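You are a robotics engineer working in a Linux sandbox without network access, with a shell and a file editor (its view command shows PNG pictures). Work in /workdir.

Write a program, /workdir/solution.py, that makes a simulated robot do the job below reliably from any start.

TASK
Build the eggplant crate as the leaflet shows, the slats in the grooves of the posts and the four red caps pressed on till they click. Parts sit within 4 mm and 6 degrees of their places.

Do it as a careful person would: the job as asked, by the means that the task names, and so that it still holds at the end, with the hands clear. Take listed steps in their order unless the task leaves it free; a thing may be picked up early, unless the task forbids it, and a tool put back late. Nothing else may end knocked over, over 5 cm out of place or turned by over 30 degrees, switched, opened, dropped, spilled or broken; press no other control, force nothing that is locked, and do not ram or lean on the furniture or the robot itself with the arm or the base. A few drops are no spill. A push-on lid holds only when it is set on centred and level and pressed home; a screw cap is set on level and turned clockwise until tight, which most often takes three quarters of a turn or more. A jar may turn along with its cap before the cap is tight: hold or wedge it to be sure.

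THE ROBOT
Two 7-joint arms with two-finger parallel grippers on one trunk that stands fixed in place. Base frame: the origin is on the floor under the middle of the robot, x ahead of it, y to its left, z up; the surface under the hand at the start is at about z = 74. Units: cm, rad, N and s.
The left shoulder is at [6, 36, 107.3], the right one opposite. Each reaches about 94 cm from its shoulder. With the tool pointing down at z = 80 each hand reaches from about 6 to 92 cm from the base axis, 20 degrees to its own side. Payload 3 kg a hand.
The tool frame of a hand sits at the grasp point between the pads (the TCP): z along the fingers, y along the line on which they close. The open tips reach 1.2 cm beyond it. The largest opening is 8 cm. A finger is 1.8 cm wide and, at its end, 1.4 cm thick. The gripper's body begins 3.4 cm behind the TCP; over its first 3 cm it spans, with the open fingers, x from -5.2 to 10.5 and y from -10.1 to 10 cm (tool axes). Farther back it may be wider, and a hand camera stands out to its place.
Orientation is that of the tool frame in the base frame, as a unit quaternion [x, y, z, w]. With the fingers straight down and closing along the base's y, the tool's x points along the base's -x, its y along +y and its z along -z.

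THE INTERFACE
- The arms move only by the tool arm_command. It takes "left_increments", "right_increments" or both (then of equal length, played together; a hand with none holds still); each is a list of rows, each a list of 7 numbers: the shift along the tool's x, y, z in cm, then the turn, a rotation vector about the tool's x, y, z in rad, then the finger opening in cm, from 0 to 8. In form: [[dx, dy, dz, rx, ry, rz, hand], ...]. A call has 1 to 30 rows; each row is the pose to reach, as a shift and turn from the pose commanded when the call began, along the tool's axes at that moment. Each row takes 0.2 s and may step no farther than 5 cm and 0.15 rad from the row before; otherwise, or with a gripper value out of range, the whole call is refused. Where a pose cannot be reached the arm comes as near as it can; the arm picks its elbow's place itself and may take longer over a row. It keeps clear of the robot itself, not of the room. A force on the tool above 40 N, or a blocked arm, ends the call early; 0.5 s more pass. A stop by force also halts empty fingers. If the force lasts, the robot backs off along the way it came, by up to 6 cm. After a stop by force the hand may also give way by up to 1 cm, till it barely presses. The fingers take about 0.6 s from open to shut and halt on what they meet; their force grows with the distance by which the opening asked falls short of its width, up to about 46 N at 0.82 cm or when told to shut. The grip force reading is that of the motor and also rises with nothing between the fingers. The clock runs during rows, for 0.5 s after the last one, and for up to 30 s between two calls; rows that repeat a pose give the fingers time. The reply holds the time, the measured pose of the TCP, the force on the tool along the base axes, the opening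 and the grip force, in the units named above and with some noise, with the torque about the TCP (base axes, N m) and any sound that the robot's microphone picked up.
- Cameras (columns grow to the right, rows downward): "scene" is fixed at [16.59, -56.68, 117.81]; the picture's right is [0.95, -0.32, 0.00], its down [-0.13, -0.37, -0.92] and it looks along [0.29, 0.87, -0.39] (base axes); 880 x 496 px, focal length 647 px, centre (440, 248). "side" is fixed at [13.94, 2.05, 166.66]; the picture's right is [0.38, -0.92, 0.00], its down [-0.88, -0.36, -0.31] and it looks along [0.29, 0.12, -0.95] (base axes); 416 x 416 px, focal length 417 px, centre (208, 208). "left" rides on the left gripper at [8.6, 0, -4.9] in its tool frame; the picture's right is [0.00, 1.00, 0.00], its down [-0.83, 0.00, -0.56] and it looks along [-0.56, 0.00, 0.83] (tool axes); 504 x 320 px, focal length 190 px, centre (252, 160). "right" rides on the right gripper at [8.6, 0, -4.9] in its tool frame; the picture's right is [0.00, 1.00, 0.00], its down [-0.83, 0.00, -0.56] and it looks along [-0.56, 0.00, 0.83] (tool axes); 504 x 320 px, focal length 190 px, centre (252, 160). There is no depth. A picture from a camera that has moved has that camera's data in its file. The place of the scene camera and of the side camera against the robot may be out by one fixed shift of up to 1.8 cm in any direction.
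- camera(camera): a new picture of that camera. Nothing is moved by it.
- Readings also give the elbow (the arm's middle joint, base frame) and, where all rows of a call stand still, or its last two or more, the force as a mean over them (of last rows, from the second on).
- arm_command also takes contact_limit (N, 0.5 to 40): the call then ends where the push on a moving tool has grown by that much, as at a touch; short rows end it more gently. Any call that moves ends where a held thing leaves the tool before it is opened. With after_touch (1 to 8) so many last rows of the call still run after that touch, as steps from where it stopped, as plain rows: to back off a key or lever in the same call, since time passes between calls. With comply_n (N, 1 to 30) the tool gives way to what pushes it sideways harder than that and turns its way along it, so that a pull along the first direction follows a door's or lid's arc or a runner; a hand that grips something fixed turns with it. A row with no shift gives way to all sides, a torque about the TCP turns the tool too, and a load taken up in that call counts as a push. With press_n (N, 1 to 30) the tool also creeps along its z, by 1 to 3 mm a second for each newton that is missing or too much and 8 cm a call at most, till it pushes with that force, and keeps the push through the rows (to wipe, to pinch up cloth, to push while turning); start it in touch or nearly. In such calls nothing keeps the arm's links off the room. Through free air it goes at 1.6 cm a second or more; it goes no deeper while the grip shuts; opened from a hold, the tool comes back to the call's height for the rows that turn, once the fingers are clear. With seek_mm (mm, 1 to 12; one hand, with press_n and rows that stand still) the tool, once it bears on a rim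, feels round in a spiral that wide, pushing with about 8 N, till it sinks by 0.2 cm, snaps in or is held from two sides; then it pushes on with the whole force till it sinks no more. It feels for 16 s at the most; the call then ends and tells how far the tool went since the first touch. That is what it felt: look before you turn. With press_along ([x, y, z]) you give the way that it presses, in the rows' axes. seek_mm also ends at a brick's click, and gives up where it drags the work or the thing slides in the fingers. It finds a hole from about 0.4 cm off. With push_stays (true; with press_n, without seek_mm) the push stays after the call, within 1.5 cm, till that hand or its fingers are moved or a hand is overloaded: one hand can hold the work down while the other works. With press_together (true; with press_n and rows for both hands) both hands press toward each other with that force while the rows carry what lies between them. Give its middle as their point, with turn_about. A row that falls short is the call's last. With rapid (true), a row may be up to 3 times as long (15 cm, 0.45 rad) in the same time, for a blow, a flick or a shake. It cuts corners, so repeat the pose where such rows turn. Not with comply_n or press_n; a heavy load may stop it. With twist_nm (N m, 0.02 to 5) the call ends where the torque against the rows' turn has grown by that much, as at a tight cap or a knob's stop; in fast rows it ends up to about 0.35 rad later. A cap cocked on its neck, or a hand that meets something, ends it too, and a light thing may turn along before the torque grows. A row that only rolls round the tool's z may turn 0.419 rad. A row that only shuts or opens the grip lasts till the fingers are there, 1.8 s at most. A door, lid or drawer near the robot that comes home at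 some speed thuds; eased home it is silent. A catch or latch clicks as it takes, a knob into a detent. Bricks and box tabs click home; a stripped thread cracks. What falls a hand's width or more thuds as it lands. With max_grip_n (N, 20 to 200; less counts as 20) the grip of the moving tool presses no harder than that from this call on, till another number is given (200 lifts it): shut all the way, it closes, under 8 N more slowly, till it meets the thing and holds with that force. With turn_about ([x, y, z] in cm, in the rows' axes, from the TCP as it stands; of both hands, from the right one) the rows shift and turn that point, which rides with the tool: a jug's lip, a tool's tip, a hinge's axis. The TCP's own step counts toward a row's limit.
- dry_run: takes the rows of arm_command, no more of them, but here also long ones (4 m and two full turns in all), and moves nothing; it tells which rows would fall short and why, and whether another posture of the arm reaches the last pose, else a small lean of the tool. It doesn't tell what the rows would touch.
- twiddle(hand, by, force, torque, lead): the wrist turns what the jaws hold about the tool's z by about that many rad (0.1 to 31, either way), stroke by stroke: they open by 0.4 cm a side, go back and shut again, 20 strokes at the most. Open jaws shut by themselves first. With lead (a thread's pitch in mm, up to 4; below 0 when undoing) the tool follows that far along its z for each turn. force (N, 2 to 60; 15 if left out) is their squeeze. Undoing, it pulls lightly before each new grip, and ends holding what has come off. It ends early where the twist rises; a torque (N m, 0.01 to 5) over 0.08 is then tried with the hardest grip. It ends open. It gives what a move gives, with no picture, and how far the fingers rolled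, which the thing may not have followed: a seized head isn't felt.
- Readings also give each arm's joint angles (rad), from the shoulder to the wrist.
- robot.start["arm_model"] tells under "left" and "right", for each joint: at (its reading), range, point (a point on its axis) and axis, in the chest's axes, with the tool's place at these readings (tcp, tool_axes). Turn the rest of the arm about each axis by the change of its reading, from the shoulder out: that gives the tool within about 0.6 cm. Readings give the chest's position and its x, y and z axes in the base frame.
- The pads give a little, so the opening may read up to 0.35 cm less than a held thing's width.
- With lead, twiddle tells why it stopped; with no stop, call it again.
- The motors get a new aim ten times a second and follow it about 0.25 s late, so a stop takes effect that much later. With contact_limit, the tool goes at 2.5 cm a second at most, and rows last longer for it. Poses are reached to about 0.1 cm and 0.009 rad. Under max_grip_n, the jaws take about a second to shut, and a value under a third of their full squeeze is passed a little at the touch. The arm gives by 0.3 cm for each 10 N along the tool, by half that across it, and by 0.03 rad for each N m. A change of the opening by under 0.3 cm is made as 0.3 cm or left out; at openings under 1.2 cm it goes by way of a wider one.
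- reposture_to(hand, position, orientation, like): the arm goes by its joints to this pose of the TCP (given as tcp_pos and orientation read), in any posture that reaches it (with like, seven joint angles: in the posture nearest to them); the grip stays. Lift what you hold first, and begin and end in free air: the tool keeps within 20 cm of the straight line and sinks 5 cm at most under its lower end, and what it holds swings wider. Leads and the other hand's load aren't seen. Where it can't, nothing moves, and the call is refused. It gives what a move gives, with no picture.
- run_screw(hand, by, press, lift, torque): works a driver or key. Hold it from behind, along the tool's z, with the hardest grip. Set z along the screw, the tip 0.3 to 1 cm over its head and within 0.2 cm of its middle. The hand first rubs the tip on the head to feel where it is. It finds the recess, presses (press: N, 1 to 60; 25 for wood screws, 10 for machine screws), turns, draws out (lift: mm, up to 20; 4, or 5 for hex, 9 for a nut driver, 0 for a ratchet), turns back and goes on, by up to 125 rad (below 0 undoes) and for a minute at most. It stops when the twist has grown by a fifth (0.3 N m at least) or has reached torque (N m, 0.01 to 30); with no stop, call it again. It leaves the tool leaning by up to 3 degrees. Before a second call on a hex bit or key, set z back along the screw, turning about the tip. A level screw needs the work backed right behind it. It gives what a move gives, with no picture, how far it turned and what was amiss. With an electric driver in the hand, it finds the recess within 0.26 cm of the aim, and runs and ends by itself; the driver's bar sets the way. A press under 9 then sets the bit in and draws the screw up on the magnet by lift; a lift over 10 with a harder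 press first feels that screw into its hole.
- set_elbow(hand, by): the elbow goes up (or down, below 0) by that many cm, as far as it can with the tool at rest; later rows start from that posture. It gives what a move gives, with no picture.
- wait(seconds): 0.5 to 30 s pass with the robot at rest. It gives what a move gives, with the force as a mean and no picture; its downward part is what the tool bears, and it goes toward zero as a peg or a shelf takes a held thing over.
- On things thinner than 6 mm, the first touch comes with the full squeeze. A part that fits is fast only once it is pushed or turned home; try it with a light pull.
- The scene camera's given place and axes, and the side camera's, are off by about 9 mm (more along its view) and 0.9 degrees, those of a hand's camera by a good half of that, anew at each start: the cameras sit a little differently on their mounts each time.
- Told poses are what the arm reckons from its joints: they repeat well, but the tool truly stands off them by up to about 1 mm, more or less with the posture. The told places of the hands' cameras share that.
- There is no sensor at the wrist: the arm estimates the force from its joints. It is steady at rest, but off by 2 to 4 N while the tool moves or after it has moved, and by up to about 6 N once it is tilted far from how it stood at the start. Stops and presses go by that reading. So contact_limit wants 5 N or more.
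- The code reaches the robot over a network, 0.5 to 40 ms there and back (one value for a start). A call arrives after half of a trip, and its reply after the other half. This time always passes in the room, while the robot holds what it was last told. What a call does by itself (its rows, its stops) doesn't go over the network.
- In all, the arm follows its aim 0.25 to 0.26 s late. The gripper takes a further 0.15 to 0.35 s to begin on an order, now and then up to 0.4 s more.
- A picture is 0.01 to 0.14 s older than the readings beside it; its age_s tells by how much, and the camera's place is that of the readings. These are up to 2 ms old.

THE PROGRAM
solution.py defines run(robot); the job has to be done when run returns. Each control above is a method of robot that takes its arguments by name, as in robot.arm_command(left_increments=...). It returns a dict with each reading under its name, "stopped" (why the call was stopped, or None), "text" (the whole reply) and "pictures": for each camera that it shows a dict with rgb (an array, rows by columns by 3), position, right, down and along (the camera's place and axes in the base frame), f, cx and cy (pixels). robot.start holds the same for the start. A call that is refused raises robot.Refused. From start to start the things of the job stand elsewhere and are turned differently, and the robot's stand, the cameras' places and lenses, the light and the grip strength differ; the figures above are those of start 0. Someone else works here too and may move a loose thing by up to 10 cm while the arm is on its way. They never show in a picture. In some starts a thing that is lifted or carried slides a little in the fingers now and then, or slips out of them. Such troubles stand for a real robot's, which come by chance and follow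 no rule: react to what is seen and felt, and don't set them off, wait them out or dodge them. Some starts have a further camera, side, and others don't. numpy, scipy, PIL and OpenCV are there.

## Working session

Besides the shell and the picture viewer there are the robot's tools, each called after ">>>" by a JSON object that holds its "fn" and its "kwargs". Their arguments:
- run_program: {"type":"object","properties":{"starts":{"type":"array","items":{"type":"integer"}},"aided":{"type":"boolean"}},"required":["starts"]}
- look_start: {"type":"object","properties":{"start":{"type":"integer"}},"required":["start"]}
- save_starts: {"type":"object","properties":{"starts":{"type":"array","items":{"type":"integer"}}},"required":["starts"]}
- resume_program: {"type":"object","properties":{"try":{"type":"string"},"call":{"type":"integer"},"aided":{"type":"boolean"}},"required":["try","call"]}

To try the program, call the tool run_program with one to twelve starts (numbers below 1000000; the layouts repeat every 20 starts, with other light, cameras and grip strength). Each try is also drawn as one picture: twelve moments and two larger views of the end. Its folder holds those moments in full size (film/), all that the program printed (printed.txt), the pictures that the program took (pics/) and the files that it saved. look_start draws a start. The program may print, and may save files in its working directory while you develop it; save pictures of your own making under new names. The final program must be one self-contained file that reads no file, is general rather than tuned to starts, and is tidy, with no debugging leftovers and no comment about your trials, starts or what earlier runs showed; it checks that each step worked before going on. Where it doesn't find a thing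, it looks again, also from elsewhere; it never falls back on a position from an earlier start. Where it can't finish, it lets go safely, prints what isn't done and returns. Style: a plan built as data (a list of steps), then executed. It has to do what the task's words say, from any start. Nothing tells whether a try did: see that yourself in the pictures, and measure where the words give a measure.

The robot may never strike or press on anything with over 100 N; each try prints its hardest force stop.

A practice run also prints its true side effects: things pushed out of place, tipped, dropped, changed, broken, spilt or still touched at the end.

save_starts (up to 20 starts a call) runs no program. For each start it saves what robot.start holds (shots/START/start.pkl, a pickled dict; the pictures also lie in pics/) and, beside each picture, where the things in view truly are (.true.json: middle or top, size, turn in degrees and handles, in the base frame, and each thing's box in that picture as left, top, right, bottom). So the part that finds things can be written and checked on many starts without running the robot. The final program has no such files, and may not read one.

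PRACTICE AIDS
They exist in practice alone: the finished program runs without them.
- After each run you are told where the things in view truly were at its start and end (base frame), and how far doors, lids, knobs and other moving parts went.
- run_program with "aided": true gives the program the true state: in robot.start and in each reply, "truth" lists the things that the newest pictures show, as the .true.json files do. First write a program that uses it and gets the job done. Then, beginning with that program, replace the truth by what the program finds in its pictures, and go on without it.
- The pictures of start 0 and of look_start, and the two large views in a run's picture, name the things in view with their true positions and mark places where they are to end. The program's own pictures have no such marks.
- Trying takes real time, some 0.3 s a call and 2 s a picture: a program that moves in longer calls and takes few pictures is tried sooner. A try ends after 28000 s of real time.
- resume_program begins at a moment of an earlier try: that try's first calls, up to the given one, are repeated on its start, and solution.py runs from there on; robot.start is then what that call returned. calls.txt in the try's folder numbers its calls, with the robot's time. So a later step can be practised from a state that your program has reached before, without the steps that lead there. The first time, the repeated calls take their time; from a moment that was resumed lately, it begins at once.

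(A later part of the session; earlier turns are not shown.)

```bash
cd /workdir && cat parts/c_vision.py
```

```text
# ------------------------------------------------------------------ seeing

PADS = Thing('pads', shift(z=1000), pad_shape())


class Lens:
    """How a camera truly sits against its told place."""

    def __init__(self):
        self.error = np.eye(4)


class View:
    """A picture from a hand's camera."""

    def __init__(self, picture, lens, opening, other_hand=None):
        self.lens, self.slack = lens, np.eye(4)
        self.rgb = np.asarray(picture['rgb'], np.float32)
        self.soft = cv2.GaussianBlur(self.rgb, (0, 0), 0.7)
        self.focal, self.centre = picture['f'], np.array([picture['cx'], picture['cy']]) - 0.5
        self.limit = np.array(self.rgb.shape[1::-1]) - (4, 12)
        axes = Rotation.from_matrix(np.array([picture['right'], picture['down'], picture['along']], float).T).as_matrix()
        self.told = frame(axes, picture['position'])
        self.tool = self.told @ inv(MOUNT)
        self.fingers = Thing('fingers', self.tool, finger_shape(round(opening, 1)))
        self.hands = [self.fingers, other_hand] if other_hand else [self.fingers]

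    @property
    def pose(self):
        return self.told @ self.lens.error @ self.slack

    def of_pads(self):
        """The same picture as a view of PADS alone."""
        view = copy.copy(self)
        view.told, view.slack, view.hands = PADS.pose @ MOUNT, np.eye(4), []
        return view

    def project(self, points):
        q = apply(inv(self.pose), points)
        return self.centre + self.focal * q[..., :2] / np.maximum(q[..., 2:], 1e-3)

    def shows(self, pixels):
        return (pixels > 3).all(-1) & (pixels < self.limit).all(-1)

    def on_level(self, pixels, z):
        """Where the rays through these pixels meet the level plane at z."""
        flat = (np.asarray(pixels, float) - self.centre) / self.focal
        rays = np.concatenate([flat, np.ones_like(flat[..., :1])], -1) @ self.pose[:3, :3].T
        return self.pose[:3, 3] + rays * (z - self.pose[2, 3]) / np.minimum(rays[..., 2:], -1e-3)

    def mask(self, thing):
        """1 where the thing is in the picture."""
        mask = np.zeros(self.rgb.shape[:2], np.float32)
        for piece in thing.shape.pieces:
            corners = self.project(apply(thing.pose, piece)).clip(-4000, 4000).round().astype(np.int32)
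            cv2.fillConvexPoly(mask, cv2.convexHull(corners), 1)
        return mask

    def covered(self, points, scenery):
        """Which of the points lie behind the hands or behind things of the scenery."""
        hidden = np.zeros(len(points), bool)
        for thing in [*self.hands, *scenery]:
            back = inv(thing.pose)
            grown = 0.12 if thing in self.hands else -0.002
            hidden |= thing.shape.hides(apply(back, self.pose[:3, 3]), apply(back, points), grown)
        return hidden


def sample(image, pixels):
    grid = pixels.reshape(-1, pixels.shape[-2], 2).astype(np.float32)
    found = cv2.remap(image, grid, None, cv2.INTER_CUBIC, borderMode=cv2.BORDER_REPLICATE)
    return found.reshape(pixels.shape[:-1] + image.shape[2:])


class Edges:
    """The edges of a thing that a view should show, and the nearest edges that it does show."""

    def __init__(self, view, thing, scenery):
        self.view, self.thing, shape = view, thing, thing.shape
        to_camera = inv(view.pose) @ thing.pose
        to_eye = inv(to_camera)[:3, 3] - shape.points
        facing_a, facing_b = (to_eye * shape.face_a).sum(1), (to_eye * shape.face_b).sum(1)
        world, q = apply(thing.pose, shape.points), apply(to_camera, shape.points)
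        pixels = view.project(world)
        index = np.flatnonzero((np.maximum(facing_a, facing_b) > 0) & (q[:, 2] > 1.5) & view.shows(pixels) & (world[:, 2] > TABLE - 1))
        index = index[~view.covered(world[index], {*scenery, thing})]
        q, tangent = q[index], shape.tangents[index] @ to_camera[:3, :3].T
        along = view.focal * (tangent[:, :2] - q[:, :2] / q[:, 2:] * tangent[:, 2:]) / q[:, 2:]
        self.index, self.pixels, self.scale = index, pixels[index], np.linalg.norm(along, axis=1)
        self.normals = unit(along)[:, ::-1] * (-1, 1)
        self.outline = (facing_a * facing_b)[index] < 0
        self.length = shape.step[index] * self.scale
        self.offset = self.weight = self.strength = np.zeros(len(index))

    def slopes(self, reach):
        """Steps of half a pixel across the edges, and how steeply the colour changes at the inner ones."""
        across = np.arange(-reach - 1.5, reach + 1.51, 0.5)
        line = self.pixels[:, None] + across[:, None] * self.normals[:, None]
        along = (self.normals[:, ::-1] * (1, -1))[:, None]
        profile = sum(sample(self.view.soft, line + k * along) for k in (-1, 0, 1)) / 3
        return across, np.linalg.norm(profile[:, 2:] - profile[:, :-2], axis=2)

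    def search(self, reach):
        """Looks across each edge, up to reach pixels far, for the likeliest step in colour."""
        if len(self.index) == 0:
            return self
        across, slope = self.slopes(reach)
        peak = (slope[:, 1:-1] >= slope[:, :-2]) & (slope[:, 1:-1] > slope[:, 2:])
        merit = np.where(peak, np.minimum(slope[:, 1:-1], 25) * np.exp(-0.5 * (across[2:-2] / (0.6 * reach)) ** 2), 0)
        rows, best = np.arange(len(merit)), merit.argmax(1) + 1
        before, top, after = slope[rows, best - 1], slope[rows, best], slope[rows, best + 1]
        self.offset = across[best + 1] + 0.5 * np.clip(0.5 * (before - after) / np.minimum(before - 2 * top + after, -1e-6), -0.5, 0.5)
        self.strength = np.where(merit.max(1) > 0, top, 0)
        self.weight = np.minimum(self.length / 3, 1) * np.clip((self.strength - 3) / 10, 0, 1) * self.distinct()
        return self

    def distinct(self):
        """Less than 1 where an edge runs too near another one, or its own end, to be placed well."""
        shape, factor = self.thing.shape, np.ones(len(self.index))
        i, j = cKDTree(self.pixels).query_pairs(4.0, output_type='ndarray').T
        edge, gap = shape.edge[self.index], abs(((self.pixels[i] - self.pixels[j]) * self.normals[i]).sum(1))
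        crowded = (edge[i] != edge[j]) & (abs((self.normals[i] * self.normals[j]).sum(1)) > 0.9) & (gap > 0.3) & (gap < 2.5)
        factor[np.r_[i[crowded], j[crowded]]] = 0.15
        return np.where(shape.from_end[self.index] * self.scale < 1.5, 0.3, 1) * factor


def sweep(all_edges, far):
    """Shifts the edges together in the picture, by up to far pixels, to where they meet the most steps in colour."""
    all_edges = [edges for edges in all_edges if len(edges.index)]
    shifts = np.mgrid[-far:far + 1, -far:far + 1].reshape(2, -1).T
    merit = np.zeros(len(shifts))
    for edges in all_edges:
        slope = gaussian_filter1d(np.minimum(edges.slopes(int(1.5 * far))[1], 15), 2, axis=1)
        columns = np.round(2 * edges.normals @ shifts.T).astype(int) + slope.shape[1] // 2
        merit += edges.length @ np.take_along_axis(slope, columns, 1)
    best = shifts[(merit * (1 - 0.05 * (shifts ** 2).sum(1) / far ** 2)).argmax()]
    for edges in all_edges:
        edges.pixels = edges.pixels + best


def support(views, things, scenery, creases=False):
    """The share of the things' outline that the views bear out, and its length in pixels."""
    met = whole = 0.0
    for view, thing in itertools.product(views, things):
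        edges = Edges(view, thing, scenery).search(2)
        sharp = (thing.shape.face_a * thing.shape.face_b).sum(1)[edges.index] < 0.8
        length = edges.length * (edges.outline | (sharp & creases))
        met += (length * np.clip((edges.strength - 2) / 4, 0, 1) * np.clip(1.6 - abs(edges.offset), 0, 1)).sum()
        whole += length.sum()
    return met / max(whole, 1e-6), whole


class Group:
    """Things that are fitted as one rigid body. play: its likely shift (cm) and turn (rad) about the pivot."""

    def __init__(self, things, play, pivot=None):
        self.things, self.play = list(things), play
        self.pivot = self.origin = self.things[0].pose if pivot is None else pivot

    def move_to(self, pivot):
        change, self.pivot = pivot @ inv(self.pivot), pivot
        for thing in self.things:
            thing.pose = change @ thing.pose


STANDING = (2, 2, 0.02, 0.001, 0.001, 0.3)
LENS_PLAY = (0.5, 0.5, 0.5, 0.015, 0.015, 0.015)
ARM_PLAY = (0.04, 0.04, 0.04, 0.0007, 0.0007, 0.0007)
RIGID = (1e-6,) * 6


def fit(views, groups, scenery, reaches=(4, 3, 2, 2), lens=None, far=0):
    """Moves the groups, and the lens if one is given, till their edges lie on those in the views, at first up to far pixels off."""
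    count = len(groups)
    slack_play = ARM_PLAY if len(views) > 1 else RIGID
    stiffness = np.concatenate([g.play for g in groups] + [LENS_PLAY if lens else RIGID] + [slack_play] * len(views)) ** -2.0
    scenery, mount = {*scenery, *(thing for group in groups for thing in group.things)}, views[0].lens.error
    for round_, reach in enumerate(reaches):
        seen = []
        for (k, view), (i, group) in itertools.product(enumerate(views), enumerate(groups)):
            all_edges = [Edges(view, thing, scenery) for thing in group.things]
            if far and round_ < 2:
                sweep(all_edges, far)
            seen += [(k, i, edges.search(reach)) for edges in all_edges]
        for again in range(4):
            now = [inv(g.origin) @ g.pivot for g in groups] + [inv(mount) @ views[0].lens.error] + [v.slack for v in views]
            normal, pull = np.diag(stiffness), -stiffness * np.concatenate([untwist(T) for T in now])
            for k, i, edges in seen:
                if len(edges.index) < 3:
                    continue
                view, n = edges.view, edges.normals
                p = apply(inv(groups[i].pivot) @ edges.thing.pose, edges.thing.shape.points[edges.index])
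                to_camera = inv(view.pose) @ groups[i].pivot
                q = apply(to_camera, p)
                miss = ((edges.pixels - view.centre - view.focal * q[:, :2] / q[:, 2:]) * n).sum(1) + edges.offset
                by_point = view.focal / q[:, 2:] * np.c_[n, -(n * q[:, :2]).sum(1) / q[:, 2]]
                by_shift, by_camera = by_point @ to_camera[:3, :3], -np.c_[by_point, np.cross(q, by_point)]
                slopes = np.c_[by_shift, np.cross(p, by_shift), by_camera, by_camera]
                weight = edges.weight / (1 + ((miss if again else edges.offset) / (0.2 * reach)) ** 2) ** 2
                columns = (6 * np.array([[i], [count], [count + 1 + k]]) + np.arange(6)).ravel()
                normal[np.ix_(columns, columns)] += slopes.T @ (slopes * weight[:, None])
                pull[columns] += slopes.T @ (weight * miss)
            steps = np.linalg.solve(normal, pull).reshape(-1, 6)
            for group, step in zip(groups, steps):
                group.move_to(group.pivot @ twist(step))
            if lens:
                lens.error = lens.error @ twist(steps[count])
            for view, step in zip(views, steps[count + 1:]):
                view.slack = view.slack @ twist(step)


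def calibrate(views, groups, scenery):
    """Finds how the views' camera sits on its mount, from the groups and from the hand's own pads. Gives how well these then agree."""
    lens, pad_views, tried = views[0].lens, [view.of_pads() for view in views[:4]], []
    for depth in (0, -1, 1, -2, 2):
        lens.error = shift(z=depth)
        for group in groups:
            group.move_to(group.origin)
        fit(views, groups, scenery, (6, 5, 4, 3), lens, 20)
        fit(views + pad_views, groups + [Group([PADS], RIGID)], scenery, (5, 4, 3, 3, 2, 2), lens)
        merit = support(views, groups[0].things, scenery, creases=True)[0] + 0.3 * support(pad_views, [PADS], [])[0]
        tried.append((merit, lens.error, [group.pivot for group in groups]))
    merit, lens.error, pivots = max(tried, key=lambda result: result[0])
    for group, pivot in zip(groups, pivots):
        group.move_to(pivot)
    fit(views + [view.of_pads() for view in views], groups + [Group([PADS], RIGID)], scenery, (3, 2, 2, 2), lens)
    return merit / 1.3


def ramp(value, low, high):
    return np.clip((value - low) / (high - low), 0, 1)


def colours(view):
    """Per pixel, from 0 to 1, how much it looks like each of the materials."""
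    light = np.log(view.soft + 10)
    bright, warm, green = light.mean(2), light[..., 0] - light[..., 2], light[..., 1] - light[..., ::2].mean(2)
    table = ramp(warm, -0.05, -0.15) * ramp(green, 0.35, 0.25)
    bright = bright - np.median(bright[table > 0.5] if (table > 0.5).any() else bright)
    red = ramp(warm, 0.45, 0.6) * ramp(green, -0.08, -0.18)
    wood = ramp(warm, 0.05, 0.25) * ramp(green, 0.45, 0.3) * (1 - red)
    return {'table': table, 'red': red, 'wood': wood, 'pale': wood * ramp(bright, -0.8, 0.3), 'dark': wood * ramp(bright, 0.2, -0.2),
            'green': ramp(green, 0.3, 0.45) * ramp(warm, -0.35, -0.2), 'paper': ramp(bright, 0.1, 0.3) * ramp(abs(warm), 0.3, 0.2)}


def ring(x0, x1, y0, y1, width=1.2):
    return [(x0 - width, x0, y0, y1), (x1, x1 + width, y0, y1), (x0, x1, y0 - width, y0), (x0, x1, y1, y1 + width)]


def strips(length, places, width=0.7):
    return [(-length / 2, length / 2, y - width / 2, y + width / 2) for y in places]


def slat_rack_look(length, slots):
    top, between = RACK_BED + SLAT_HEIGHT - 0.4, [y + d for y in slots for d in (-1.0, 1.0)]
    beyond = [(a * (length / 2 + 0.4), a * (length / 2 + 1.6), y - 0.35, y + 0.35) for a in SIGNS for y in slots]
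    return [('pale', top, 1.5, strips(length, slots)), ('pale', top, -1.0, strips(length, between)), ('pale', top, -0.5, beyond)]


# How the things look from above: (material, height, weight, rectangles x0, x1, y0, y1).
LOOKS = {
    'floor': [('pale', DECK, 1.6, [(-10.9, 10.9, -7.6, 7.6)]), ('pale', DECK, -0.8, ring(-10.9, 10.9, -7.6, 7.6)),
              ('pale', DECK, -0.8, strips(16, (-2.6, 2.6), 0.5) +
               [(a * 9.0, a * 10.0, b * 5.7, b * 6.7) for a in SIGNS for b in SIGNS])],
    'long rack': slat_rack_look(LONG, rack_slots(4)),
    'short rack': slat_rack_look(SHORT, rack_slots(5)[:4]) + [('green', 7.5, 0.5, strips(SHORT, rack_slots(5)[4:]))],
    'post rack': [('dark', 0.5, 1, [(-8, 2.25, -10.7, 10.7)]), ('wood', 0.5, -1, ring(-8, 2.25, -10.7, 10.7)),
                  ('wood', 11.0, 0.5, strips(2.4, (8.1, 2.7, -2.7, -8.1), 2.4))],
    'leaflet': [('paper', 0.6, 1, [(0, 1.0, -20.9, 20.9)]), ('table', 0.6, 0.7, [(-1.2, -0.2, -20.9, 20.9)]),
                ('paper', 0.6, -0.3, [(0, 1.0, 21.2, 23), (0, 1.0, -23, -21.2)])],
}


class Overhead:
    """Views redrawn as seen from straight above, for searching the whole table."""
    CELL = 0.25

    def __init__(self, views, area=(15, 100, -30, 75)):
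        self.views, self.colours, self.maps = views, [colours(view) for view in views], {}
        self.grid = np.dstack(np.meshgrid(np.arange(*area[:2], self.CELL), np.arange(*area[2:], self.CELL)))

    def map(self, material, height):
        if (material, height) not in self.maps:
            points, total, count = np.dstack([self.grid, np.full(self.grid.shape[:2], TABLE + height)]), 0, 1e-6
            for view, colour in zip(self.views, self.colours):
                pixels = view.project(points)
                seen = view.shows(pixels) * (sample(view.mask(view.fingers), pixels) < 0.5)
                total, count = total + seen * sample(colour[material], pixels), count + seen
            self.maps[material, height] = (total / count).astype(np.float32)
        return self.maps[material, height]

    def wall(self, beyond):
        """The table's left edge, where the wall stands, as a line (normal x, normal y, distance) past y = beyond."""
        table, y, best = self.map('table', 0), self.grid[:, 0, 1], (0.0, np.array([0, 1.0, self.grid[-1, 0, 1]]))
        fall = np.maximum(np.roll(table, 2, axis=0) - np.roll(table, -2, axis=0), 0)[:, abs(self.grid[0, :, 0] - 60) < 22]
        for slope in np.arange(-0.2, 0.2, 0.005):
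            shear = np.float32([[1, 0, 0], [-slope, 1, slope * fall.shape[1] / 2]])
            merit = cv2.warpAffine(fall, shear, fall.shape[::-1]).mean(1) * (y > beyond) * (y < y[-4])
            if merit.max() > best[0]:
                near = merit * (abs(y - y[merit.argmax()]) < 0.8)
                best = merit.max(), np.array([-slope, 1, near @ y / near.sum() - slope * 60]) / np.hypot(slope, 1)
        return best[1]

    def search(self, look, allowed=True, count=3):
        """The likeliest places of a standing thing with this look, as (merit, pose)."""
        half = int(max(np.hypot(r[i], r[j]) for *_, rectangles in look for r in rectangles for i in (0, 1) for j in (2, 3)) / self.CELL) + 2
        kernels = {}
        for material, height, weight, rectangles in look:
            layer = np.zeros((2 * half + 1, 2 * half + 1), np.float32)
            for rectangle in rectangles:
                x0, x1, y0, y1 = np.round(np.array(rectangle) / self.CELL).astype(int) + half
                layer[min(y0, y1):max(y0, y1) + 1, min(x0, x1):max(x0, x1) + 1] = 1
            kernels[material, height] = kernels.get((material, height), 0) + weight * layer / layer.sum()
        best, best_yaw = np.full(self.grid.shape[:2], -1.0), np.zeros(self.grid.shape[:2])
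        for yaw in range(0, 360, 3):
            turning = cv2.getRotationMatrix2D((half, half), -yaw, 1)
            merit = sum(cv2.filter2D(self.map(*key), -1, cv2.warpAffine(kernel, turning, kernel.shape), borderType=cv2.BORDER_CONSTANT)
                        for key, kernel in kernels.items())
            best_yaw, best = np.where(merit > best, yaw, best_yaw), np.maximum(merit, best)
        best, found = np.where(allowed, best, -1), []
        for _ in range(count):
            cell = np.unravel_index(best.argmax(), best.shape)
            found.append((best[cell], upright(*self.grid[cell], TABLE, best_yaw[cell])))
            best[np.linalg.norm(self.grid - self.grid[cell], axis=2) < 2.5] = -1
        return found
```

```bash
cd /workdir && cat parts/d_search.py parts/e_arm.py
```

```text
# ------------------------------------------------------------------ finding loose parts

class Edgels:
    """The edges in a view that border on a material and that the scenery doesn't account for."""

    def __init__(self, view, scenery, material):
        self.view = view
        dx, dy = (cv2.Sobel(100 * np.log(view.soft + 20), cv2.CV_32F, k, 1 - k).astype(np.int16) for k in (1, 0))
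        hands = sum(view.mask(hand) for hand in view.hands)
        wanted = cv2.dilate(colours(view)[material], np.ones((5, 5))) > 0.6 + cv2.dilate(hands, np.ones((9, 9)))
        y, x = np.nonzero(wanted & (cv2.Canny(dx, dy, 28, 45, L2gradient=True) > 0))
        slopes = np.stack([dx[y, x], dy[y, x]], axis=2).astype(float)
        pixels, normals = np.c_[x, y].astype(float), unit(slopes[np.arange(len(x)), np.linalg.norm(slopes, axis=2).argmax(1)])
        loose = view.shows(pixels)
        for thing in scenery:
            edges = Edges(view, thing, scenery)
            if len(edges.index):
                near = cKDTree(edges.pixels).query(pixels, 4)[1].clip(0, len(edges.index) - 1)
                way, across = pixels[:, None] - edges.pixels[near], edges.normals[near]
                same = (abs((way * across).sum(2)) < 1.5) & (abs((normals[:, None] * across).sum(2)) > 0.85)
                loose &= ~(same & (np.linalg.norm(way, axis=2) < 2 + edges.length[near])).any(1)
        self.pixels, normals = pixels[loose], normals[loose]
        self.planes = unit(np.c_[normals, -(normals * (self.pixels - view.centre)).sum(1) / view.focal]) @ view.pose[:3, :3].T
        numbers = np.full(wanted.shape, -1)
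        numbers[y[loose], x[loose]] = np.arange(loose.sum())
        gap, nearest = distance_transform_edt(numbers < 0, return_indices=True)
        self.closeness, self.nearest = np.exp(-0.5 * gap ** 2), numbers[tuple(nearest)]

    def meet(self, points):
        """How near each point is seen to an edge, from 0 to 1, and the normal of the plane through that edge and the eye."""
        x, y = np.moveaxis(self.view.project(points).clip(0, self.view.limit).round().astype(int), -1, 0)
        return self.closeness[y, x], self.planes[self.nearest[y, x]]


def edge_cloud(views, scenery, material):
    """Points on unknown edges that several views agree on, and the way that the edge runs at each."""
    seen = [edgels for edgels in (Edgels(view, scenery, material) for view in views) if len(edgels.pixels)]
    heights, cloud = TABLE + np.arange(0, 15, 0.1)[:, None], [np.zeros((0, 6))]
    for edgels in seen:
        points = edgels.view.on_level(edgels.pixels[::1 + len(edgels.pixels) // 1500, None], heights)
        votes = sum(other.meet(points)[0] for other in seen)
        likely = votes > 3.2
        scatter = sum(w[:, None, None] * n[:, None] * n[..., None] for w, n in (other.meet(points[likely]) for other in seen))
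        spread, axes = np.linalg.eigh(scatter)
        votes[likely] -= 12 * spread[:, 0] + 2 * (spread[:, 1] < 0.15)
        tangents = np.zeros_like(points)
        tangents[likely] = axes[..., 0]
        best = np.arange(len(points)), votes.argmax(1)
        cloud.append(np.c_[points[best], tangents[best]][votes[best] > 3.2])
    cloud = np.vstack(cloud)
    leaflet = [thing for thing in scenery if thing.kind == 'leaflet']
    cloud = cloud[(depth_in(scenery, cloud[:, :3]) < -0.22) & ((depth_in(leaflet, cloud[:, :3]) < -0.7) | (cloud[:, 2] < TABLE + 0.8))]
    cloud = cloud[(cloud[:, :2] > TABLE_AREA[0]).all(1) & (cloud[:, :2] < TABLE_AREA[1]).all(1)]
    return cloud[np.unique(np.round(cloud[:, :3] / 0.25), axis=0, return_index=True)[1]]


def depth_in(things, points):
    """How deep each point lies in the things or in the table; below 0 outside them."""
    return np.max([TABLE - points[:, 2], *(thing.shape.depth(apply(inv(thing.pose), points)) for thing in things)], axis=0)


@lru_cache(maxsize=None)
def edge_field(kind):
    """Over a grid round the shape: its corner, and the nearest edge's tangent, scaled by how near that is."""
    shape = SHAPES[kind]
    corner = shape.corners.min(0) - 0.6
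    grid = np.moveaxis(np.mgrid[tuple(slice(a, b, 0.1) for a, b in zip(corner, shape.corners.max(0) + 0.7))], 0, -1)
    nearest = cKDTree(shape.points).query(grid)[1]
    tangents = shape.tangents[nearest]
    way = grid - shape.points[nearest]
    gap = np.linalg.norm(way - tangents * (way * tangents).sum(-1, keepdims=True).clip(-0.15, 0.15), axis=-1, keepdims=True)
    return corner, tangents * np.exp(-0.5 * (gap / 0.18) ** 2)


def poses_along(cloud, kind, scenery, count=10):
    """The poses of a part that lay its edges through the most points of the cloud."""
    shape, (corner, field) = SHAPES[kind], edge_field(kind)
    lengths = np.bincount(shape.edge, shape.step)[shape.edge]
    anchors = np.flatnonzero(lengths > 0.6 * lengths.max())[::2]
    rolls = Rotation.from_euler('z', np.arange(0, 360, 15)[:, None], degrees=True).as_matrix()
    turns = (axes_along(shape.tangents[anchors])[:, None] @ rolls).reshape(-1, 3, 3)
    origins = shape.points[anchors].repeat(len(rolls), 0)
    unused, found = np.ones(len(cloud), bool), []
    for _ in range(min(len(cloud), 12)):
        way = cloud[None, :, :3] - cloud[:, None, :3]
        in_line = (np.linalg.norm(np.cross(way, cloud[:, None, 3:]), axis=2) < 0.2 + 0.04 * np.linalg.norm(way, axis=2)) & unused
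        in_line &= (abs(cloud[:, 3:] @ cloud[:, 3:].T) > 0.97) & (np.linalg.norm(way, axis=2) < shape.radius)
        run = in_line[in_line.sum(1).argmax()]
        if run.sum() < 4:
            break
        unused &= ~run
        middle = cloud[run, :3].mean(0)
        near = cloud[np.linalg.norm(cloud[:, :3] - middle, axis=1) < 2 * shape.radius]
        near = near[::1 + len(near) // 250]
        axes = axes_along(np.linalg.svd(cloud[run, :3] - middle)[2][:1])[0]
        for sense in (axes, axes * (1, -1, -1)):
            back = turns @ sense.T
            cells = np.round(((near[:, :3] - middle) @ back.transpose(0, 2, 1) + origins[:, None] - corner) / 0.1).astype(int)
            tangents = field[tuple(np.moveaxis(cells.clip(0, np.subtract(field.shape[:3], 1)), -1, 0))]
            merit = (((near[:, 3:] @ back.transpose(0, 2, 1)) * tangents).sum(2) ** 2).sum(1)
            found += [(merit[k], shift(*middle) @ inv(frame(back[k], origins[k]))) for k in np.argsort(-merit)[:15]]
    poses = []
    for _, pose in sorted(found, key=lambda result: -result[0]):
        corners = apply(pose, shape.corners)
        new = all(cKDTree(apply(other, shape.corners)).query(corners)[0].max() > 0.6 for other in poses)
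        if new and len(poses) < count and depth_in(scenery, apply(pose, shape.points[::4])).max() < 0.5:
            poses.append(pose)
    return poses


def axes_along(directions):
    """For each direction, axes whose z runs that way."""
    x = unit(np.cross(directions, np.eye(3)[abs(directions).argmin(1)]))
    return np.stack([x, np.cross(directions, x), directions], axis=2)


# ------------------------------------------------------------------ room to move

def skin(pieces, spacing):
    """Points all over the surface of convex pieces."""
    points = []
    for piece in pieces:
        for a, b, c in piece[ConvexHull(piece).simplices]:
            n = int(np.linalg.norm([b - a, c - a, c - b], axis=1).max() / spacing * 1.5) + 1
            u, v = np.array([(i, j) for i in range(n + 1) for j in range(n + 1 - i)]).T / n
            points.append(a + np.outer(u, b - a) + np.outer(v, c - a))
    points = np.vstack(points)
    return np.vstack([*pieces, points[np.unique(np.round(points / spacing), axis=0, return_index=True)[1]]])


BODY_SKIN = np.vstack([skin(HAND_BODY[:4], 0.5), skin(HAND_BODY[4:], 1.2)])


@lru_cache(maxsize=None)
def hand_skin(opening):
    return np.vstack([BODY_SKIN, skin(finger_pieces(opening), 0.3)])


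class Relief:
    """The heights of the table and of what stands on it, and the wall beside it."""
    CELL, ORIGIN, SIZE = 0.125, np.array([5.0, -55.0]), (880, 1080)

    def __init__(self, things, wall, level=TABLE):
        self.wall, self.widened = wall, {}
        self.heights = np.full(self.SIZE, level, np.float32)
        for thing in things:
            for piece, planes in zip(thing.shape.pieces, thing.shape.faces):
                self.add(apply(thing.pose, piece), planes @ inv(thing.pose))

    def cells(self, points):
        return np.clip(np.round((points[:, :2] - self.ORIGIN) / self.CELL).astype(int), 0, np.subtract(self.SIZE, 1))

    def add(self, corners, planes):
        cells = self.cells(corners)
        low, high = cells.min(0), cells.max(0) + 1
        inside = np.zeros(high - low, np.uint8)
        cv2.fillConvexPoly(inside, cv2.convexHull((cells - low)[:, ::-1].astype(np.int32)), 1)
        x, y = (self.ORIGIN[k] + self.CELL * np.arange(low[k], high[k]) for k in (0, 1))
        top = np.full(inside.shape, corners[:, 2].max())
        for a, b, c, d in planes[planes[:, 2] > 0.45]:
            top = np.minimum(top, -(d + a * x[:, None] + b * y) / c)
        patch = self.heights[low[0]:high[0], low[1]:high[1]]
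        np.maximum(patch, top * inside, out=patch, casting='unsafe')

    def rise(self, points, margin):
        """How far the points must rise to be over everything within the margin beside them; below 0 if they are."""
        if margin not in self.widened:
            size = 2 * int(round(margin / self.CELL)) + 1
            self.widened[margin] = cv2.dilate(self.heights, cv2.getStructuringElement(cv2.MORPH_ELLIPSE, (size, size)))
        return (self.widened[margin][tuple(self.cells(points).T)] - points[:, 2]).max()

    def buries(self, thing):
        """Whether something lies on top of the thing."""
        own = cv2.erode(Relief([thing], self.wall).heights, np.ones((3, 3)))
        return ((own > TABLE) & (self.heights > own + 0.3)).sum() > 30

    def free_spots(self, radius, count=3):
        """Places on the table with this much room, far from all that is tall, where the left hand works with ease."""
        low, tall = (distance_transform_edt(self.heights[::4, ::4] < TABLE + z) * 4 * self.CELL for z in (0.1, 4))
        grid = self.ORIGIN + 4 * self.CELL * np.moveaxis(np.indices(low.shape), 0, -1)
        room = np.minimum.reduce([low, self.wall[2] - grid @ self.wall[:2], grid[..., 0] - 29, grid[..., 1] + 18])
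        merit = np.minimum(room - radius, 3) + np.minimum(np.minimum(tall, self.wall[2] - grid @ self.wall[:2]), 13)
        merit -= 0.5 * np.maximum(abs(np.linalg.norm(grid - (6, 36), axis=2) - 52) - 14, 0) + 100 * (room < radius)
        for _ in range(count):
            spot = grid[np.unravel_index(merit.argmax(), merit.shape)]
            if merit.max() > -10:
                yield spot
            merit[np.linalg.norm(grid - spot, axis=2) < 6] = -100

    def wall_gap(self, points):
        return (self.wall[2] - points[:, :2] @ self.wall[:2]).min()


# ------------------------------------------------------------------ the arms

class Trouble(Exception):
    """A step did not go as planned."""


def tool_pose(x, y, z, yaw=0.0, pitch=0.0, roll=0.0):
    """Fingers down; at yaw 0 they close along y, with the camera toward the robot. Pitch raises the camera's side."""
    return frame(Rotation.from_euler('ZYX', (yaw, pitch, roll), degrees=True).as_matrix() @ DOWN, (x, y, z))


def raised(T, by):
    return shift(z=by) @ T


def coordinates(T):
    """A tool's position, its turn about the upright, and its lean as a level rotation vector."""
    axis = np.cross(-UP, T[:3, 2])
    lean = unit(axis) * np.arctan2(np.linalg.norm(axis), -T[2, 2])
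    return np.r_[T[:3, 3], yaw_of(Rotation.from_rotvec(-lean).as_matrix() @ T[:3, :3] @ DOWN), np.degrees(lean[:2])]


def pose_at(c):
    return frame(Rotation.from_rotvec((*c[4:], 0), degrees=True).as_matrix(), c[:3]) @ tool_pose(0, 0, 0, c[3])


def spaced(stops, step):
    """Coordinates on straight lines through the stops, no more than step and 8 degrees apart."""
    moves = np.diff(stops, axis=0)
    rows = np.maximum(np.linalg.norm(moves[:, :3], axis=1) / step, (abs(moves[:, 3]) + np.linalg.norm(moves[:, 4:], axis=1)) / 8)
    rows = np.r_[0, np.cumsum(rows + 1e-6)]
    marks = np.linspace(0, rows[-1], int(rows[-1]) + 2)
    return np.array([np.interp(marks, rows, column) for column in np.transpose(stops)]).T


def line(start, goal, step=4.0):
    a, b = coordinates(start), coordinates(goal)
    b[3] = a[3] + wrap(b[3] - a[3])
    return [pose_at(c) for c in spaced([a, b], step)[1:]]


def arch(heights):
    """The lowest arch over a row of heights."""
    k = np.arange(len(heights))
    corners = sorted(i for i in ConvexHull(np.c_[[*k, 0, k[-1]], [*heights, 0, 0]]).vertices if i < len(k))
    return np.interp(k, corners, np.take(heights, corners))


class Chain:
    """An arm's joints, to foresee how they will follow the tool."""

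    def __init__(self, start, side):
        model, chest = start['arm_model'][side], frame(np.transpose(start['chest axes']), start['chest position'])
        self.zero, (self.low, self.high) = np.array(model['at']), np.transpose(model['range'])
        self.points, self.axes = apply(chest, model['point']), unit(model['axis'] @ chest[:3, :3].T)
        self.tool = chest @ frame(np.transpose(model['tool_axes']), model['tcp'])

    def stand(self, joints):
        """The tool's pose, the elbow's place, and how the tool shifts (m) and turns with each joint."""
        T, points, axes = np.eye(4), [], []
        for R, point, axis in zip(Rotation.from_rotvec(self.axes * (joints - self.zero)[:, None]).as_matrix(), self.points, self.axes):
            points.append(apply(T, point))
            axes.append(T[:3, :3] @ axis)
            T = T @ frame(R, point - R @ point)
        T = T @ self.tool
        return T, points[3], np.c_[np.cross(axes, T[:3, 3] - points) / 100, axes].T

    def reach(self, joints, goal):
        """The nearest joint angles that bring the tool to the goal."""
        for _ in range(2):
            T, _, slopes = self.stand(joints)
            miss = np.r_[(goal - T)[:3, 3] / 100, untwist(goal @ inv(T))[3:]]
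            joints = joints + slopes.T @ np.linalg.solve(slopes @ slopes.T + 1e-5 * np.eye(6), miss)
        return joints

    def comfort(self, joints, wall):
        """1 or more in an easy posture, 0 near a joint's end, with the wrist straight, or with the elbow near the wall or the trunk."""
        elbow = self.stand(joints)[1]
        return min((np.minimum(joints - self.low, self.high - joints).min() - 0.04) / 0.2, (joints[3] - 0.55) / 0.2,
                   (abs(joints[5]) - 0.08) / 0.2, (wall[2] - elbow[:2] @ wall[:2] - 12.2) / 3, (abs(elbow[1]) + max(elbow[0], 0) - 18) / 5)

    def least_comfort(self, joints, poses, wall):
        """The least comfort on the way through the poses, not counting the way out of an awkward start."""
        start, least = self.comfort(joints, wall), 1.0
        for T in poses:
            joints = self.reach(joints, T)
            now = self.comfort(joints, wall)
            start = max(start, min(now, 1.0))
            least = min(least, now if now < start - 0.1 or T is poses[-1] else 1.0)
            if least < 0:
                break
        return least

    def swings(self, joints):
        """Ways to swing the elbow with the tool at rest, as lists of postures, the shortest first."""
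        tool, _, slopes = self.stand(joints)
        ways = {sign: ([joints], sign * np.linalg.svd(slopes)[2][-1]) for sign in SIGNS}
        yield []
        for count, sign in itertools.product(range(1, 9), SIGNS):
            postures, before = ways[sign]
            way = np.linalg.svd(self.stand(postures[-1])[2])[2][-1]
            way = way * np.sign(way @ before)
            ways[sign] = postures + [self.reach(postures[-1] + 0.3 * way, tool)], way
            if count % 2 == 0 and (np.clip(ways[sign][0], self.low, self.high) == ways[sign][0]).all():
                yield ways[sign][0][1:]


class Arm:
    UPPER_ARM, FOREARM, WRIST_DROP, WRIST_OFFSET = 32.66, 39.28, 20.7, 8.8

    def __init__(self, robot, side):
        self.robot, self.side, self.sign = robot, side, 1 if side == 'left' else -1
        self.chain, self.lens = Chain(robot.start, side), Lens()
        self.load, self.hold, self.other = None, np.eye(4), None
        self.read(robot.start)
        self.aim, self.opening, self.heard, self.trail = self.pose, min(self.width, 8.0), '', []

    def read(self, reply):
        self.reply, self.width = reply, reply[self.side + '_grip_width']
        self.elbow, self.joints = np.array(reply[self.side + '_elbow']), np.array(reply[self.side + '_joint angles'])
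        self.pose = frame(Rotation.from_quat(reply[self.side + '_orientation']).as_matrix(), reply[self.side + '_tcp_pos'])
        self.carry()
        if self.load and ('left the tool' in reply['text'] or self.width < 0.3):
            lost, self.load, self.aim = self.load, None, self.pose
            raise Trouble(f'the {lost.kind} slipped out of the fingers')

    def carry(self):
        if self.load:
            self.load.pose = self.pose @ self.hold

    @property
    def hand(self):
        return Thing('hand', self.pose, hand_shape(round(self.width, 1)))

    @property
    def downward(self):
        return (-self.aim[2, :3]).tolist()

    def look(self):
        view = View(self.robot.camera(camera=self.side)['pictures'][self.side], self.lens, self.width, self.other.hand)
        self.pose = view.tool
        self.carry()
        return view

    def ease(self, T):
        """A quick guess at how well the arm gets to this pose with its elbow up: 1 with ease, 0 at its limit."""
        z = T[:3, 2]
        hub = T[:3, 3] - self.WRIST_DROP * z - self.chain.points[0]
        forearm = hub * (1, 1, 0)
        for _ in range(3):
            outward = unit(forearm - (forearm @ z) * z)
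            wrist = hub - self.WRIST_OFFSET * outward
            reach, way = np.linalg.norm(wrist), unit(wrist)
            dip = np.arccos(np.clip((reach ** 2 + self.FOREARM ** 2 - self.UPPER_ARM ** 2) / (2 * reach * self.FOREARM), -1, 1)) + 0.21
            forearm = way * np.cos(dip) - unit(UP - way[2] * way) * np.sin(dip)
        low, high = self.chain.low[6], self.chain.high[6]
        roll = self.sign * np.arctan2(-outward @ T[:3, 1], -outward @ T[:3, 0])
        spare = (high - low) / 2 - abs((roll - (low + high) / 2 + np.pi) % (2 * np.pi) - np.pi)
        return min((reach - 22.0) / 4, (70.5 - reach) / 4, (np.arccos(forearm @ z) - 0.2) / 0.3, (spare - 0.2) / 0.5, 1.0)

    def rows(self, poses):
        return {self.side + '_increments': [[*map(float, untwist(inv(self.aim) @ T)), float(self.opening)] for T in poses]}

    def allows(self, poses):
        """Whether the robot itself sees nothing against these poses."""
        return 'every row is in reach' in self.robot.dry_run(**self.rows(poses[::-1 - len(poses) // 30][::-1]))['text']

    def move(self, poses, opening=None, **options):
        """Goes through the poses. False if the arm stopped short."""
        self.opening, self.heard = self.opening if opening is None else opening, ''
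        poses = list(poses) + [poses[-1]] * 2
        while poses:
            count = 28 if len(poses) > 30 else 30
            batch, poses = poses[:count], poses[count:]
            self.read(self.robot.arm_command(**self.rows(batch), **options))
            self.trail += [self.aim] + batch[:np.argmin([sum(apart(T, self.pose)) for T in batch])]
            self.heard += ' '.join(text for text in self.reply['text'].splitlines() if text.startswith('heard'))
            distance, angle = apart(batch[-1], self.pose)
            short = self.reply['stopped'] or 'out of reach' in self.reply['text']
            self.aim = self.pose if short or (not poses and (distance > 0.3 or angle > 1.0)) else batch[-1]
            if short:
                return False
        return True

    def go(self, goal, step=4.0, **options):
        return self.move(line(self.aim, goal, step), **options)

    def retrace(self):
        """Goes back, with open fingers, to where its trail began."""
        stops = [self.aim] + self.trail[::-1]
        poses = [T for a, b in zip(stops, stops[1:]) if sum(apart(a, b)) > 0.01 for T in line(a, b, 4.5)]
        arrived = not poses or self.move(poses, 8)
        self.trail = [] if arrived else stops[:np.argmin([sum(apart(T, self.pose)) for T in stops]):-1]
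        if not arrived:
            raise Trouble(f'the {self.side} hand stopped on its way back')

    def reposture(self, goal, joints):
        position, orientation = goal[:3, 3].tolist(), Rotation.from_matrix(goal[:3, :3]).as_quat().tolist()
        try:
            self.read(self.robot.reposture_to(hand=self.side, position=position, orientation=orientation, like=joints.tolist()))
        except self.robot.Refused:
            raise Trouble(f'the {self.side} elbow cannot swing round') from None
        self.aim = self.pose

    def true_to(self, goal):
        """The pose to ask for so that the tool, lagging as it does now, ends at the goal."""
        return goal @ inv(self.pose) @ self.aim

    def grip(self, opening):
        self.move([self.aim] * 3, opening)

    def outline(self, opening):
        """Points on the hand and on its load, in the tool frame."""
        if self.load:
            return np.vstack([hand_skin(round(self.width, 1)), apply(self.hold, self.load.shape.points)])
        return hand_skin(round(max(opening, self.width), 1))

    def gap_to_other(self, poses, opening):
        """How near this hand comes to the other hand, or to its forearm, at these poses."""
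        other, points = self.other, self.outline(opening)[::7]
        points = np.vstack([apply(T, points) for T in poses])
        hand = cKDTree(apply(other.pose, other.outline(other.width)[::3])).query(points, distance_upper_bound=6)[0]
        forearm = cKDTree(np.linspace(apply(other.pose, (0, 0, -self.WRIST_DROP)), other.elbow, 20)).query(points)[0]
        return min(hand.min(), forearm.min() - 9)

    def paths(self, goal, ways):
        """Coordinates from here to the goal by each of the ways (lists of x, y), turning early or late and either way round."""
        a, b = coordinates(self.aim), coordinates(goal)
        angle = wrap(b[3] - a[3])
        for stops, (begin, end), by in itertools.product(ways, ((0, 1), (0.3, 1), (0, 0.6), (0.45, 0.55)), (angle, angle - 360 * np.sign(angle))):
            if self.chain.low[6] - 1.5 < self.joints[6] + self.sign * np.radians(by) < self.chain.high[6] + 1.5:
                corners = np.array([a[:2], *stops, b[:2]])
                along = np.r_[0, np.cumsum(np.linalg.norm(np.diff(corners, axis=0), axis=1) + 1e-3)]
                marks = np.union1d(along / along[-1], (begin, end))
                places = [np.interp(marks * along[-1], along, column) for column in corners.T] + [a[2] + marks * (b[2] - a[2])]
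                turns = a[3:] + np.outer(ramp(marks, begin, end), np.r_[by, b[4:] - a[4:]])
                yield spaced(np.c_[np.transpose(places), turns], 1.5)

    def route(self, goal, relief, opening, cruise=TABLE, ways=(), onward=0.0):
        """A way to the goal, just over everything, from which the arm can go on downward: (lift, elbow swing, poses) or None."""
        points, step = self.outline(opening), 2.0 if self.load else 3.5
        gap = min(1.0, *(relief.wall_gap(apply(T, points)) - 0.1 for T in (self.aim, goal)))
        best = (0.0, None)
        for path in self.paths(goal, [*ways, [], [(48, 20 * self.sign)]]):
            outlines = [apply(pose_at(c), points) for c in path]
            if min(relief.wall_gap(outline) for outline in outlines) < gap:
                continue
            path[:, 2] = arch([max(cruise, c[2] + max(relief.rise(outline, 1.5) + 1.5, 0)) for c, outline in zip(path, outlines)])
            top, *poses = (pose_at(c) for c in spaced(path, step))
            lift = line(self.aim, top, step) + [top]
            poses += [poses[-1]] + line(poses[-1], goal, step)
            joints = self.joints
            for T in lift:
                joints = self.chain.reach(joints, T)
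            for swing in self.chain.swings(joints):
                comfort = self.chain.least_comfort([joints, *swing][-1], poses + line(goal, raised(goal, -onward)), relief.wall)
                if comfort > best[0] and (swing or self.allows(lift + poses)):
                    best = comfort + 0.15, (lift, swing, poses)
                if best[0] > 0.75:
                    break
            if best[0] > 0.4:
                break
        return best[1]

    def follow(self, route, opening=None):
        lift, swing, poses = route
        arrived = self.move(lift if swing else lift + poses, opening)
        if swing and arrived:
            for joints in swing:
                self.reposture(lift[-1], joints)
            arrived = self.move(lift[-1:] + poses)
        if not arrived:
            raise Trouble(f'the {self.side} hand stopped on its way')

    def travel(self, goal, relief, opening=None, **wishes):
        route = self.route(goal, relief, self.opening if opening is None else opening, **wishes)
        if route is None:
            raise Trouble(f'the {self.side} hand has no free way')
        self.follow(route, opening)
```

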